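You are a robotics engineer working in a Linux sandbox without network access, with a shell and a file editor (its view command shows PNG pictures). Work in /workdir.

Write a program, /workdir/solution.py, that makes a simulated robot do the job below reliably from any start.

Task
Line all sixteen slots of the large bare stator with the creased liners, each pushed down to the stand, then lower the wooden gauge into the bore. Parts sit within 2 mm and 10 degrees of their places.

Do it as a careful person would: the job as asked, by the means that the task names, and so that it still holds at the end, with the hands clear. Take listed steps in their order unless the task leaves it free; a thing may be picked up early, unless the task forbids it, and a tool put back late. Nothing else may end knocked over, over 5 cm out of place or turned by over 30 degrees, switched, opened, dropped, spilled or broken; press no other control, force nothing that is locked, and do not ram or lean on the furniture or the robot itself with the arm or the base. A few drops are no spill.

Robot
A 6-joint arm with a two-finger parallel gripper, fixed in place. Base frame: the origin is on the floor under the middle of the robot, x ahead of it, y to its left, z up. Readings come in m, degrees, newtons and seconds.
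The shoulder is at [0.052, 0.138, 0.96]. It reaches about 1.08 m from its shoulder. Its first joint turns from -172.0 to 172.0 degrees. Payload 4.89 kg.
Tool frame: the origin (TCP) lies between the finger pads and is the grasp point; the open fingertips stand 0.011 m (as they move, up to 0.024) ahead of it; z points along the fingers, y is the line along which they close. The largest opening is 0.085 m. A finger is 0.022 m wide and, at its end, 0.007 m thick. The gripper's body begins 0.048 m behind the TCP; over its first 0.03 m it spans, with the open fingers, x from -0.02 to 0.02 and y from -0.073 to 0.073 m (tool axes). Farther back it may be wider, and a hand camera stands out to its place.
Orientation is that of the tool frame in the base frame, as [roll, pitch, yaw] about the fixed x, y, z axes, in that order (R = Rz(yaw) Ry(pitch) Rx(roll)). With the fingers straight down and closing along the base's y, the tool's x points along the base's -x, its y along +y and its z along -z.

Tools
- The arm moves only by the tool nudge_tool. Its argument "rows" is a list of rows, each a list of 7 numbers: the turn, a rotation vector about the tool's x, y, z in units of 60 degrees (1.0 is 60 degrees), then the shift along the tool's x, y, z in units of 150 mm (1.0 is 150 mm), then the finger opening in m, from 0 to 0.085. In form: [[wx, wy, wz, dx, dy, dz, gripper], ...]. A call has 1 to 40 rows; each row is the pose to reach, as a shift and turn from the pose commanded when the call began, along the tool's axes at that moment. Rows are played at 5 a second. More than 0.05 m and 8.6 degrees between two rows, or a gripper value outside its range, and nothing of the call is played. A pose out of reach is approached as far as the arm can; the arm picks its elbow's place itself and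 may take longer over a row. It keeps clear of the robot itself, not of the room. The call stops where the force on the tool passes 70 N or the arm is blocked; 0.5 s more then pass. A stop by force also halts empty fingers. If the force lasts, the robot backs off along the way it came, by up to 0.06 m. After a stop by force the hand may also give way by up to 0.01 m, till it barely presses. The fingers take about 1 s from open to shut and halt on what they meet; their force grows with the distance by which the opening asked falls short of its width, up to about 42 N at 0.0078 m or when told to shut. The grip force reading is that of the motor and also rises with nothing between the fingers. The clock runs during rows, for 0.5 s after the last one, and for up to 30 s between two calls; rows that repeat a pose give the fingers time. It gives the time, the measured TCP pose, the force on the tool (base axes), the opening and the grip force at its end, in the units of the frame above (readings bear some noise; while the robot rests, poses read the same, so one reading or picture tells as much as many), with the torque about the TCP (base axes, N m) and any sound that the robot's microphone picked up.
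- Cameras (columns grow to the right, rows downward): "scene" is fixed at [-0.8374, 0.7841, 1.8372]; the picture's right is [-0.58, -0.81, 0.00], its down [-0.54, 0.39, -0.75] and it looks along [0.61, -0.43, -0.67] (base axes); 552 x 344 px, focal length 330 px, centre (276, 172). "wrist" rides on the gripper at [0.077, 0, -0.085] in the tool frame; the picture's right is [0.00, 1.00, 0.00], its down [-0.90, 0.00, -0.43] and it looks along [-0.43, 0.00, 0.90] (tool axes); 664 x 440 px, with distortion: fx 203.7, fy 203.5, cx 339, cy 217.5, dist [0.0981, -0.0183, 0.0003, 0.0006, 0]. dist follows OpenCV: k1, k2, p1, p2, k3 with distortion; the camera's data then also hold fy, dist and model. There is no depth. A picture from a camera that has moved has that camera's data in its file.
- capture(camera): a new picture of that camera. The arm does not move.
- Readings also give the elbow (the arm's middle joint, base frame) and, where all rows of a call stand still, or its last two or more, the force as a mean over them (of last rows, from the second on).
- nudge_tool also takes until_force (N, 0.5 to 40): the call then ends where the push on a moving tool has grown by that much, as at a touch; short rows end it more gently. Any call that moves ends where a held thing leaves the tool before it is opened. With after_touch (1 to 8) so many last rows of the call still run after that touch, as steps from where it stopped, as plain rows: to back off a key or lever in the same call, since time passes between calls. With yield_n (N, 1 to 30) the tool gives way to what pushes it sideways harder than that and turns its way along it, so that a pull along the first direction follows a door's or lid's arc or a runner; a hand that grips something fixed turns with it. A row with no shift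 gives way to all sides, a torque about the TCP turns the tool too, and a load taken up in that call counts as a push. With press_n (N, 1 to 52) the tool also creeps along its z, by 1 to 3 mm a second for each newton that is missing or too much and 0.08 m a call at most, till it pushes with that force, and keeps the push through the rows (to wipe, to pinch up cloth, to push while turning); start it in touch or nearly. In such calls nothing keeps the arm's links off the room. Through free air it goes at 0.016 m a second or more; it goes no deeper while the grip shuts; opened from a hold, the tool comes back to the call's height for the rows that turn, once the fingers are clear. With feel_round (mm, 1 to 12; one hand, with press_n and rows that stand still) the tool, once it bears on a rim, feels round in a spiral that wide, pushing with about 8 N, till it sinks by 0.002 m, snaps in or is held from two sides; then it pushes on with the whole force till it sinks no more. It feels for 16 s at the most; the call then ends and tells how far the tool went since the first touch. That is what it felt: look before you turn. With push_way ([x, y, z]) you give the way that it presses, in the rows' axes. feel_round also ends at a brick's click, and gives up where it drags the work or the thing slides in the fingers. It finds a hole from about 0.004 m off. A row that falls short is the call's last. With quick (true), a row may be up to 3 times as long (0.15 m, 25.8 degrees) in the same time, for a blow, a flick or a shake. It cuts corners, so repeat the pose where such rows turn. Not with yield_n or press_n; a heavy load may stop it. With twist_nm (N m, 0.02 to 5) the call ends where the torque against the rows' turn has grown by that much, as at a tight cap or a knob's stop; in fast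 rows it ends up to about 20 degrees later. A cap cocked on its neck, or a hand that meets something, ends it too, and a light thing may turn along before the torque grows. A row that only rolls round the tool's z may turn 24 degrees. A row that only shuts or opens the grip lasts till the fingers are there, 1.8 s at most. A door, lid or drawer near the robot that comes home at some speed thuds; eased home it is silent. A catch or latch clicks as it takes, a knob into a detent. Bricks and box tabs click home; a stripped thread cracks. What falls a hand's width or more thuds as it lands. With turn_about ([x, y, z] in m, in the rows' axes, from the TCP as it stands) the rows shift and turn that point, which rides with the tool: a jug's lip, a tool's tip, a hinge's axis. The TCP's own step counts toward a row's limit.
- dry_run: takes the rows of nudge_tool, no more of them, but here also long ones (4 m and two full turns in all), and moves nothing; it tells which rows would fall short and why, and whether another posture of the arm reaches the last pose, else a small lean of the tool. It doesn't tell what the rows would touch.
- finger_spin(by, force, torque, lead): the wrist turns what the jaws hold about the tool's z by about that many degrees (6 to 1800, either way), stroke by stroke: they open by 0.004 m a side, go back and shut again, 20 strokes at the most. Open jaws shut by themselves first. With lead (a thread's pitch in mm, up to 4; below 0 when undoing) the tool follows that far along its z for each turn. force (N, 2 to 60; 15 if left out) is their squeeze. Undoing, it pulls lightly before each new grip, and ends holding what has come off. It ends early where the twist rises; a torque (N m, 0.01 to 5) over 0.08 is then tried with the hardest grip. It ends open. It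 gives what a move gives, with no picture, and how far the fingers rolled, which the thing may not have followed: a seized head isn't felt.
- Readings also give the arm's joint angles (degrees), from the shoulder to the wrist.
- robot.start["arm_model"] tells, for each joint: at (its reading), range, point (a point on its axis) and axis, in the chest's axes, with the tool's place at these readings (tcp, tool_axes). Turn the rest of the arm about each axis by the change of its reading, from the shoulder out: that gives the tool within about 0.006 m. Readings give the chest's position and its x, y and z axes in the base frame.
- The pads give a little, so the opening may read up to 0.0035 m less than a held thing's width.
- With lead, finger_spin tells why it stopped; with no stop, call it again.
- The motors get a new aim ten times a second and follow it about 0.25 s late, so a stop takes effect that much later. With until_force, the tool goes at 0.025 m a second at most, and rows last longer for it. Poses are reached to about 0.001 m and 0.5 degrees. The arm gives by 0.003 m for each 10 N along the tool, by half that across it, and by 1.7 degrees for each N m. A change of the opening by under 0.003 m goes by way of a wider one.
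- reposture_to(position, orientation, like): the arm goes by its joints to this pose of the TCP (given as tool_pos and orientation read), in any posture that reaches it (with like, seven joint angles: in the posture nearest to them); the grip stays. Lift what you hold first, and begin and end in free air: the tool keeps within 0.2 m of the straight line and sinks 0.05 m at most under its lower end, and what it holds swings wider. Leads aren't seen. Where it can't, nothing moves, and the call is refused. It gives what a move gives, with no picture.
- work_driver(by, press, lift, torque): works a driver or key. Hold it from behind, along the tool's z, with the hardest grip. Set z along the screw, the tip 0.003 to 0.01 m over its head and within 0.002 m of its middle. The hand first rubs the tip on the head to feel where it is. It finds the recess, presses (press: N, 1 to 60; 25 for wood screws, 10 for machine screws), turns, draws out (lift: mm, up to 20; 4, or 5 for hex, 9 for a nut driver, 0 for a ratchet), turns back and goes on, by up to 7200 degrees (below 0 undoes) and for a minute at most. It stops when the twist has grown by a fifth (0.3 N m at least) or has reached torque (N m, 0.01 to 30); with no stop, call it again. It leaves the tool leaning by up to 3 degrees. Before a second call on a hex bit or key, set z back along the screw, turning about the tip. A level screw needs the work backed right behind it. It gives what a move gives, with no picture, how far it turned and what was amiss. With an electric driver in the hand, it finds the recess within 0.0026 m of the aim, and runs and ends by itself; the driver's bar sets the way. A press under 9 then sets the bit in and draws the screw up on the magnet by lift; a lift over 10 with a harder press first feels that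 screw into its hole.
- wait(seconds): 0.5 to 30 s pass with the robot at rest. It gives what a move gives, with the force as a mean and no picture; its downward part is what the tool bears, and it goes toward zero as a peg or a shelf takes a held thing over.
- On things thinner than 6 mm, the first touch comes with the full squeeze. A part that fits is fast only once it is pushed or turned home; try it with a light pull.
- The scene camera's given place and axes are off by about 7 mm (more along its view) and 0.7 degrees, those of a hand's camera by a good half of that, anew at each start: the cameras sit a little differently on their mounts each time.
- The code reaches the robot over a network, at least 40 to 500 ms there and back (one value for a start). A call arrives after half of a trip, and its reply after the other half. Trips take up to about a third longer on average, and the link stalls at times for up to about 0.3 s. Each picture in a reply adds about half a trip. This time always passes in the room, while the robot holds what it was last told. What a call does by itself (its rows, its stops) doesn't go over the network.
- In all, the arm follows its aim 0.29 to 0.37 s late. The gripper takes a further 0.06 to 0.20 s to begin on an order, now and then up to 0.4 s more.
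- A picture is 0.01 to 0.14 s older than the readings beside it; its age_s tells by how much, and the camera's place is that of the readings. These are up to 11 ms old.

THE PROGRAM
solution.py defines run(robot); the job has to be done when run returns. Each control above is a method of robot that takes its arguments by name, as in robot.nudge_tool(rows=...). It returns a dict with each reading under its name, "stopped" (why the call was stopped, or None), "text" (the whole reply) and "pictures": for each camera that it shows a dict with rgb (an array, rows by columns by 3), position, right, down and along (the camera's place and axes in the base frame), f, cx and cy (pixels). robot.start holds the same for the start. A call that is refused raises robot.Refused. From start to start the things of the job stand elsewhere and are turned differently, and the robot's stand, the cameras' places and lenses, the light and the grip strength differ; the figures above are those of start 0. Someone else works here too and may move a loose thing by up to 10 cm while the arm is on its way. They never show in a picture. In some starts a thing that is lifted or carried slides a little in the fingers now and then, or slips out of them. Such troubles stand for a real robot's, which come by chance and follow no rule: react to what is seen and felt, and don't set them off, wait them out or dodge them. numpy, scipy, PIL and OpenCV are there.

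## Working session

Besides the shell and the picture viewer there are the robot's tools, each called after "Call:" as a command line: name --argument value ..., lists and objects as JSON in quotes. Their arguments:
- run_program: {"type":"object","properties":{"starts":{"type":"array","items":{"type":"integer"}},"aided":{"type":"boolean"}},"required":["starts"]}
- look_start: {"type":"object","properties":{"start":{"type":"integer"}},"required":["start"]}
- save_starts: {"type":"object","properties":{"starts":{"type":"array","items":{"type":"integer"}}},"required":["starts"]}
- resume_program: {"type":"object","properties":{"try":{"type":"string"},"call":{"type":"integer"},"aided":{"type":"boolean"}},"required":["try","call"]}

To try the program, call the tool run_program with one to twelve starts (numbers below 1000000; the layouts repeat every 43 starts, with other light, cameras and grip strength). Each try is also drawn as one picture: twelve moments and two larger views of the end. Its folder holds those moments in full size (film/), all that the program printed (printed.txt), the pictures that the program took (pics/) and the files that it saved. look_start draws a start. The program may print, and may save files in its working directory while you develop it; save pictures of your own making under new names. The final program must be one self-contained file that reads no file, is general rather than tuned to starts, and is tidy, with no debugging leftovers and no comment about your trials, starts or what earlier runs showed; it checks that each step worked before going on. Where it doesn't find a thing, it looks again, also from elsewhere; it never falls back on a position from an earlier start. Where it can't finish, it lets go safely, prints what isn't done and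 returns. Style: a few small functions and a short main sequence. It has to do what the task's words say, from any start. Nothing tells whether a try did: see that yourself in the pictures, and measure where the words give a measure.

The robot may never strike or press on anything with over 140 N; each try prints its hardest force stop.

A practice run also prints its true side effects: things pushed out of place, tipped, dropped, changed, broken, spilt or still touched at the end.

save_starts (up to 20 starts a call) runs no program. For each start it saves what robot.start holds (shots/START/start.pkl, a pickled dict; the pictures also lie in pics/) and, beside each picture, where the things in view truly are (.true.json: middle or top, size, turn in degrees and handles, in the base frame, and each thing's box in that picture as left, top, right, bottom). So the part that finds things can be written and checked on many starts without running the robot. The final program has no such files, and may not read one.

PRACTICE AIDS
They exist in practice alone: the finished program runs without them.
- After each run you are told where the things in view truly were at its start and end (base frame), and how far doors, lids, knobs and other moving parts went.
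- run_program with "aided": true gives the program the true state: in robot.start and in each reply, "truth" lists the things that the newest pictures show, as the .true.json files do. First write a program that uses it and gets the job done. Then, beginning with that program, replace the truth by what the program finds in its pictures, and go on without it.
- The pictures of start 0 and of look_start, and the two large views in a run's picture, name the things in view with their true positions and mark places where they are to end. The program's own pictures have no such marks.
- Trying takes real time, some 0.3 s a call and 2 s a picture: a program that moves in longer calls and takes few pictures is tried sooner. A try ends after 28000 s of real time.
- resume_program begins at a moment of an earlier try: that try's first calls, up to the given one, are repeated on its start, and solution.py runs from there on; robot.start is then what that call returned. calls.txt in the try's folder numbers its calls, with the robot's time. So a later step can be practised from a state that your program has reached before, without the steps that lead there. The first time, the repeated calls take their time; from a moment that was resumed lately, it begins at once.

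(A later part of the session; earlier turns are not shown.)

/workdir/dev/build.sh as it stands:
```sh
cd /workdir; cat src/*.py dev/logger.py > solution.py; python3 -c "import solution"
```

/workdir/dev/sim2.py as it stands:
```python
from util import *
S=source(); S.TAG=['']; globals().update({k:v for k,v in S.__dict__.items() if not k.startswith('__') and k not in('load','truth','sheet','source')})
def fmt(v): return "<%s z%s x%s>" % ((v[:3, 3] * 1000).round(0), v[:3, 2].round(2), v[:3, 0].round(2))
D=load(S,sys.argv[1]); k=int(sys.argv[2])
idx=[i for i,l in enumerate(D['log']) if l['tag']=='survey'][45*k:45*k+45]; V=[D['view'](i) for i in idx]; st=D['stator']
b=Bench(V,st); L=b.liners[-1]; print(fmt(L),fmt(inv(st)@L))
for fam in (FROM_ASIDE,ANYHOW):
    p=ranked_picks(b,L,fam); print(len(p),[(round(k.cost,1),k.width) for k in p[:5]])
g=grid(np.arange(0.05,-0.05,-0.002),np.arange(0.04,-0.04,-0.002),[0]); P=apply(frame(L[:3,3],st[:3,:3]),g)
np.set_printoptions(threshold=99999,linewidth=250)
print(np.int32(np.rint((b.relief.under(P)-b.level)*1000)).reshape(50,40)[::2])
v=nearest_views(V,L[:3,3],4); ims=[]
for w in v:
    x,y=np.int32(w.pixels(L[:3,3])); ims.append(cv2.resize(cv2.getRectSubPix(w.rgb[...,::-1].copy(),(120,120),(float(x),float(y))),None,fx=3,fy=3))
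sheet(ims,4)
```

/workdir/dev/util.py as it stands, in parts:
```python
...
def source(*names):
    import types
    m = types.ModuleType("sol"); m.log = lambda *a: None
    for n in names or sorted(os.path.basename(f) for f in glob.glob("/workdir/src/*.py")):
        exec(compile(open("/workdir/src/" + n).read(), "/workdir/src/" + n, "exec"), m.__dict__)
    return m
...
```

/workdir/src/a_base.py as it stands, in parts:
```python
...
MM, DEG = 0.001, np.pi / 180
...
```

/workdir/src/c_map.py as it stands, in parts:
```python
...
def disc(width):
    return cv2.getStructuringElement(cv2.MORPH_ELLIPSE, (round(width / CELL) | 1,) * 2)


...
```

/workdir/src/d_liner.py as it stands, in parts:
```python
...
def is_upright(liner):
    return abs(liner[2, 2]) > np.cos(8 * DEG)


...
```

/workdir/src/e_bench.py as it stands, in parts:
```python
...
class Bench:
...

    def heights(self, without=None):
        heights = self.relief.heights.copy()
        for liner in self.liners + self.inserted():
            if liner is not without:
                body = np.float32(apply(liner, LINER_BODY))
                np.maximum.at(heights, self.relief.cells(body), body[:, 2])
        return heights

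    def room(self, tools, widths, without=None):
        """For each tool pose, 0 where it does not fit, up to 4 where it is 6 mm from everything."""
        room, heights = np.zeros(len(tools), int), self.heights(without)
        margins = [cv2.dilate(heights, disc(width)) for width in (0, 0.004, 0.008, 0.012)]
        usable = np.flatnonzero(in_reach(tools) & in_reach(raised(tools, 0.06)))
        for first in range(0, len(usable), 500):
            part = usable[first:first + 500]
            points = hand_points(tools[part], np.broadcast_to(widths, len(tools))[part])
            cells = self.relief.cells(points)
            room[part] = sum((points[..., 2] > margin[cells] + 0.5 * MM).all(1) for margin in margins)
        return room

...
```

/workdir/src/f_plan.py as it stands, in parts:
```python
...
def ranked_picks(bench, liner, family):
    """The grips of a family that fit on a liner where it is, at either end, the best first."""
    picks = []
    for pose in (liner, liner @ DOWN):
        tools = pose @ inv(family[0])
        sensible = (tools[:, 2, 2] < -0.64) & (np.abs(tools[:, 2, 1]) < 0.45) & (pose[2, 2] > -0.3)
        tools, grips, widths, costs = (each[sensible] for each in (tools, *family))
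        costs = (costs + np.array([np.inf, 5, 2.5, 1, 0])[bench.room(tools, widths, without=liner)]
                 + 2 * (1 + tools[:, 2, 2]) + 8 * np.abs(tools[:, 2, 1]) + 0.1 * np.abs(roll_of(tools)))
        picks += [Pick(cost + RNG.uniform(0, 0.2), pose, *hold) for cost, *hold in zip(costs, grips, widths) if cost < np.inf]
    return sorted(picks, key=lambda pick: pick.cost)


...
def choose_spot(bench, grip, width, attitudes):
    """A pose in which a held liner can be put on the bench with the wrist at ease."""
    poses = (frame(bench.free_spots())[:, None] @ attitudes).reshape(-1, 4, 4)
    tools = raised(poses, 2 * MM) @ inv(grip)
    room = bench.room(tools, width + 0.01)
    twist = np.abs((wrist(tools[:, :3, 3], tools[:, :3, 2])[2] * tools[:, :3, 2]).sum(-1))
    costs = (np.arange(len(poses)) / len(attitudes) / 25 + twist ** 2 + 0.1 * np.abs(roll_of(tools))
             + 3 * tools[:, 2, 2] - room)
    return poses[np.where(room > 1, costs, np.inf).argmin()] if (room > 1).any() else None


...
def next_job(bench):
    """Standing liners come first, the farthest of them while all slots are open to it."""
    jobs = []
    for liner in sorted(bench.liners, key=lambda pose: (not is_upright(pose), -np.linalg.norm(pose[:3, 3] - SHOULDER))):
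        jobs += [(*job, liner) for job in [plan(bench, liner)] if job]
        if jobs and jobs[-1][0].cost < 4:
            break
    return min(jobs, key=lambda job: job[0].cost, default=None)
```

View /tmp/a.png

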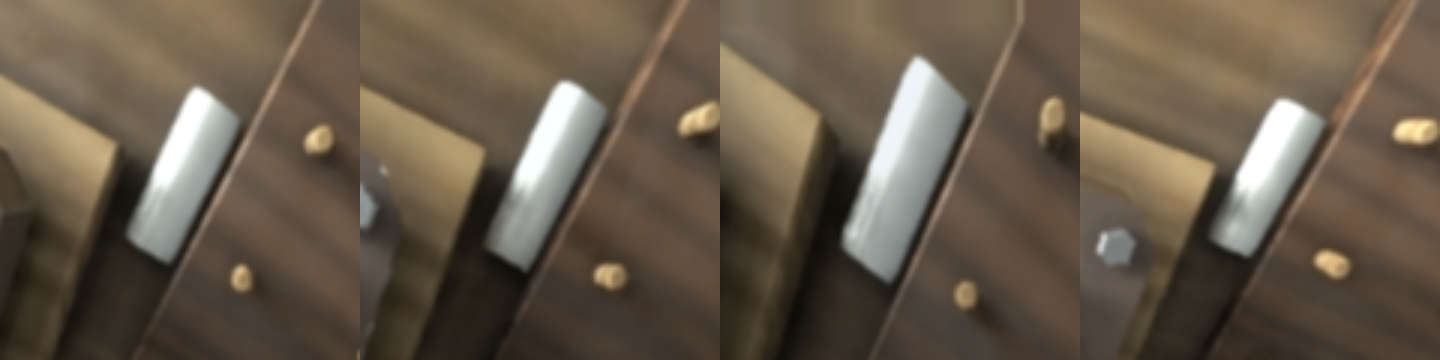

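```bash
cd /workdir; python3 - <<'E'
p='src/e_bench.py'; s=open(p).read()
s=s.replace('''    def heights(self, without=None):
        heights = self.relief.heights.copy()
''','''    def heights(self, without=None, hopeful=False):
        """The relief with the liners. Stereo fattens things a little; hopeful takes that off."""
        heights = self.relief.heights.copy()
        if hopeful:
            heights = cv2.erode(heights, disc(0.008)) - 3 * MM
            heights[heights < self.level + 8 * MM] = self.level
''')
s=s.replace('''        """For each tool pose, 0 where it does not fit, up to 4 where it is 6 mm from everything."""''','''        """For each tool pose, 0 where it does not fit, 1 where it may, up to 5 where it is 6 mm from everything."""''')
s=s.replace('''        margins = [cv2.dilate(heights, disc(width)) for width in (0, 0.004, 0.008, 0.012)]
''','''        margins = [self.heights(without, True)] + [cv2.dilate(heights, disc(width)) for width in (0, 0.004, 0.008, 0.012)]
''')
open(p,'w').write(s)
p='src/f_plan.py'; s=open(p).read()
s=s.replace("[np.inf, 5, 2.5, 1, 0]","[np.inf, 9, 5, 2.5, 1, 0]").replace("room > 1","room > 2")
open(p,'w').write(s)
E
cd dev; python3 sim2.py 014_start27 2 | head -3; cd ..; 
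python3 - <<'E'
p='/workdir/src/f_plan.py'; s=open(p).read()
s=s.replace("key=lambda pose: (not is_upright(pose), ","key=lambda pose: (is_upright(pose) if LYING_FIRST else not is_upright(pose), ").replace("        if jobs and jobs[-1][0].cost < 4:\n            break","        if jobs and jobs[-1][0].cost < (7 if LYING_FIRST else 4):\n            return jobs[-1]")
open(p,'w').write(s)
E
echo "LYING_FIRST = False" >> dev/logger.py; sed -i 's/m.log = lambda \*a: None/m.log = lambda *a: None; m.LYING_FIRST = False; m.TAG = [""]/' dev/util.py; sh dev/build.sh
```

```text
<[156. 660. 747.] z[0.75 0.66 0.01] x[ 0.66 -0.75 -0.03]> <[-92. 112. -54.] z[ 1.   -0.07  0.01] x[-0.07 -1.   -0.03]>
6 [(np.float64(13.9), np.float64(0.019535634885313333)), (np.float64(14.4), np.float64(0.019535634885313333)), (np.float64(14.8), np.float64(0.019264800643028674)), (np.float64(15.4), np.float64(0.019264800643028674)), (np.float64(15.5), np.float64(0.019264800643028674))]
124 [(np.float64(9.3), np.float64(0.05)), (np.float64(9.3), np.float64(0.05)), (np.float64(9.5), np.float64(0.05)), (np.float64(9.5), np.float64(0.05)), (np.float64(9.6), np.float64(0.05))]
```

Call:
run_program --starts '[26,21]' --aided true

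```text
start 26: the program ran to its end; ended at 1837 s after 1186 calls; force stops 0; side effects: none; picture: runs/015_start26/film.png
truly, at the start (base frame, m): creased slot liner middle [0.248, 0.529, 0.765], turned 139.0 degrees; creased slot liner middle [0.235, 0.479, 0.765], turned -1.0 degrees; creased slot liner middle [0.15, 0.566, 0.75], turned 64.0 degrees; creased slot liner middle [0.22, 0.503, 0.746], turned 168.0 degrees; creased slot liner middle [0.083, 0.643, 0.779], turned 84.0 degrees; creased slot liner middle [0.275, 0.463, 0.765], turned -120.0 degrees; creased slot liner middle [0.047, 0.563, 0.765], turned -22.0 degrees; creased slot liner middle [0.267, 0.741, 0.765], turned -1.0 degrees; creased slot liner middle [0.198, 0.554, 0.765], turned -109.0 degrees; creased slot liner middle [0.291, 0.32, 0.765], turned -137.0 degrees; creased slot liner middle [0.421, 0.467, 0.779], turned -6.0 degrees; creased slot liner middle [0.247, 0.398, 0.749], turned 96.0 degrees; creased slot liner middle [0.183, 0.463, 0.765], turned -97.0 degrees; creased slot liner middle [0.412, 0.324, 0.765], turned -35.0 degrees; creased slot liner middle [0.564, 0.462, 0.765], turned -158.0 degrees; creased slot liner middle [0.142, 0.518, 0.75], turned -177.0 degrees
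truly, at the end (base frame, m): creased slot liner middle [0.313, 0.662, 0.785], turned 112.0 degrees; creased slot liner middle [0.387, 0.589, 0.785], turned -23.0 degrees; creased slot liner middle [0.313, 0.558, 0.785], turned -112.0 degrees; creased slot liner middle [0.334, 0.554, 0.785], turned -90.0 degrees; creased slot liner middle [0.391, 0.61, 0.785], turned 1.0 degrees; creased slot liner middle [0.295, 0.65, 0.785], turned 135.0 degrees; creased slot liner middle [0.282, 0.588, 0.785], turned -157.0 degrees; creased slot liner middle [0.356, 0.662, 0.785], turned 68.0 degrees; creased slot liner middle [0.387, 0.632, 0.785], turned 23.0 degrees; creased slot liner middle [0.278, 0.61, 0.785], turned 180.0 degrees; creased slot liner middle [0.334, 0.667, 0.785], turned 90.0 degrees; creased slot liner middle [0.356, 0.558, 0.785], turned -67.0 degrees; creased slot liner middle [0.283, 0.632, 0.785], turned 157.0 degrees; creased slot liner middle [0.375, 0.57, 0.785], turned -44.0 degrees; creased slot liner middle [0.374, 0.65, 0.785], turned 45.0 degrees; creased slot liner middle [0.295, 0.57, 0.785], turned -135.0 degrees
Looking again: something slipped out of the fingers.
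Looking again: something slipped out of the fingers.
All sixteen slots are lined and the gauge is in the bore.

start 21: the program ran to its end; ended at 2009 s after 1189 calls; force stops 0; side effects: none; picture: runs/015_start21/film.png
truly, at the start (base frame, m): creased slot liner middle [0.336, 0.845, 0.76], turned 139.0 degrees; creased slot liner middle [0.238, 0.886, 0.779], turned -51.0 degrees; creased slot liner middle [0.186, 0.91, 0.75], turned -44.0 degrees; creased slot liner middle [0.086, 0.796, 0.765], turned 129.0 degrees; creased slot liner middle [0.104, 0.785, 0.746], turned -37.0 degrees; creased slot liner middle [0.27, 0.599, 0.765], turned 98.0 degrees; creased slot liner middle [0.319, 0.574, 0.765], turned 1.0 degrees; creased slot liner middle [0.29, 0.657, 0.765], turned -144.0 degrees; creased slot liner middle [0.441, 0.408, 0.765], turned 159.0 degrees; creased slot liner middle [0.19, 0.631, 0.765], turned -164.0 degrees; creased slot liner middle [0.356, 0.489, 0.765], turned 87.0 degrees; creased slot liner middle [0.437, 0.89, 0.765], turned -12.0 degrees; creased slot liner middle [0.362, 0.616, 0.765], turned -81.0 degrees; creased slot liner middle [0.288, 0.544, 0.765], turned -34.0 degrees; creased slot liner middle [0.511, 0.637, 0.779], turned 172.0 degrees; creased slot liner middle [0.596, 0.56, 0.765], turned -50.0 degrees
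truly, at the end (base frame, m): creased slot liner middle [0.405, 0.695, 0.785], turned -91.0 degrees; creased slot liner middle [0.427, 0.804, 0.785], turned 66.0 degrees; creased slot liner middle [0.384, 0.699, 0.785], turned -113.0 degrees; creased slot liner middle [0.445, 0.792, 0.785], turned 44.0 degrees; creased slot liner middle [0.365, 0.712, 0.785], turned -136.0 degrees; creased slot liner middle [0.353, 0.773, 0.785], turned 158.0 degrees; creased slot liner middle [0.445, 0.712, 0.785], turned -46.0 degrees; creased slot liner middle [0.462, 0.752, 0.785], turned 0.0 degrees; creased slot liner middle [0.353, 0.73, 0.785], turned -158.0 degrees; creased slot liner middle [0.458, 0.73, 0.785], turned -23.0 degrees; creased slot liner middle [0.427, 0.699, 0.785], turned -67.0 degrees; creased slot liner middle [0.384, 0.804, 0.785], turned 113.0 degrees; creased slot liner middle [0.365, 0.792, 0.785], turned 135.0 degrees; creased slot liner middle [0.349, 0.752, 0.785], turned -179.0 degrees; creased slot liner middle [0.405, 0.808, 0.785], turned 92.0 degrees; creased slot liner middle [0.457, 0.773, 0.785], turned 22.0 degrees
Looking again: a grip on a liner failed.
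Looking again: a grip on a liner failed.
All sixteen slots are lined and the gauge is in the bore.
```

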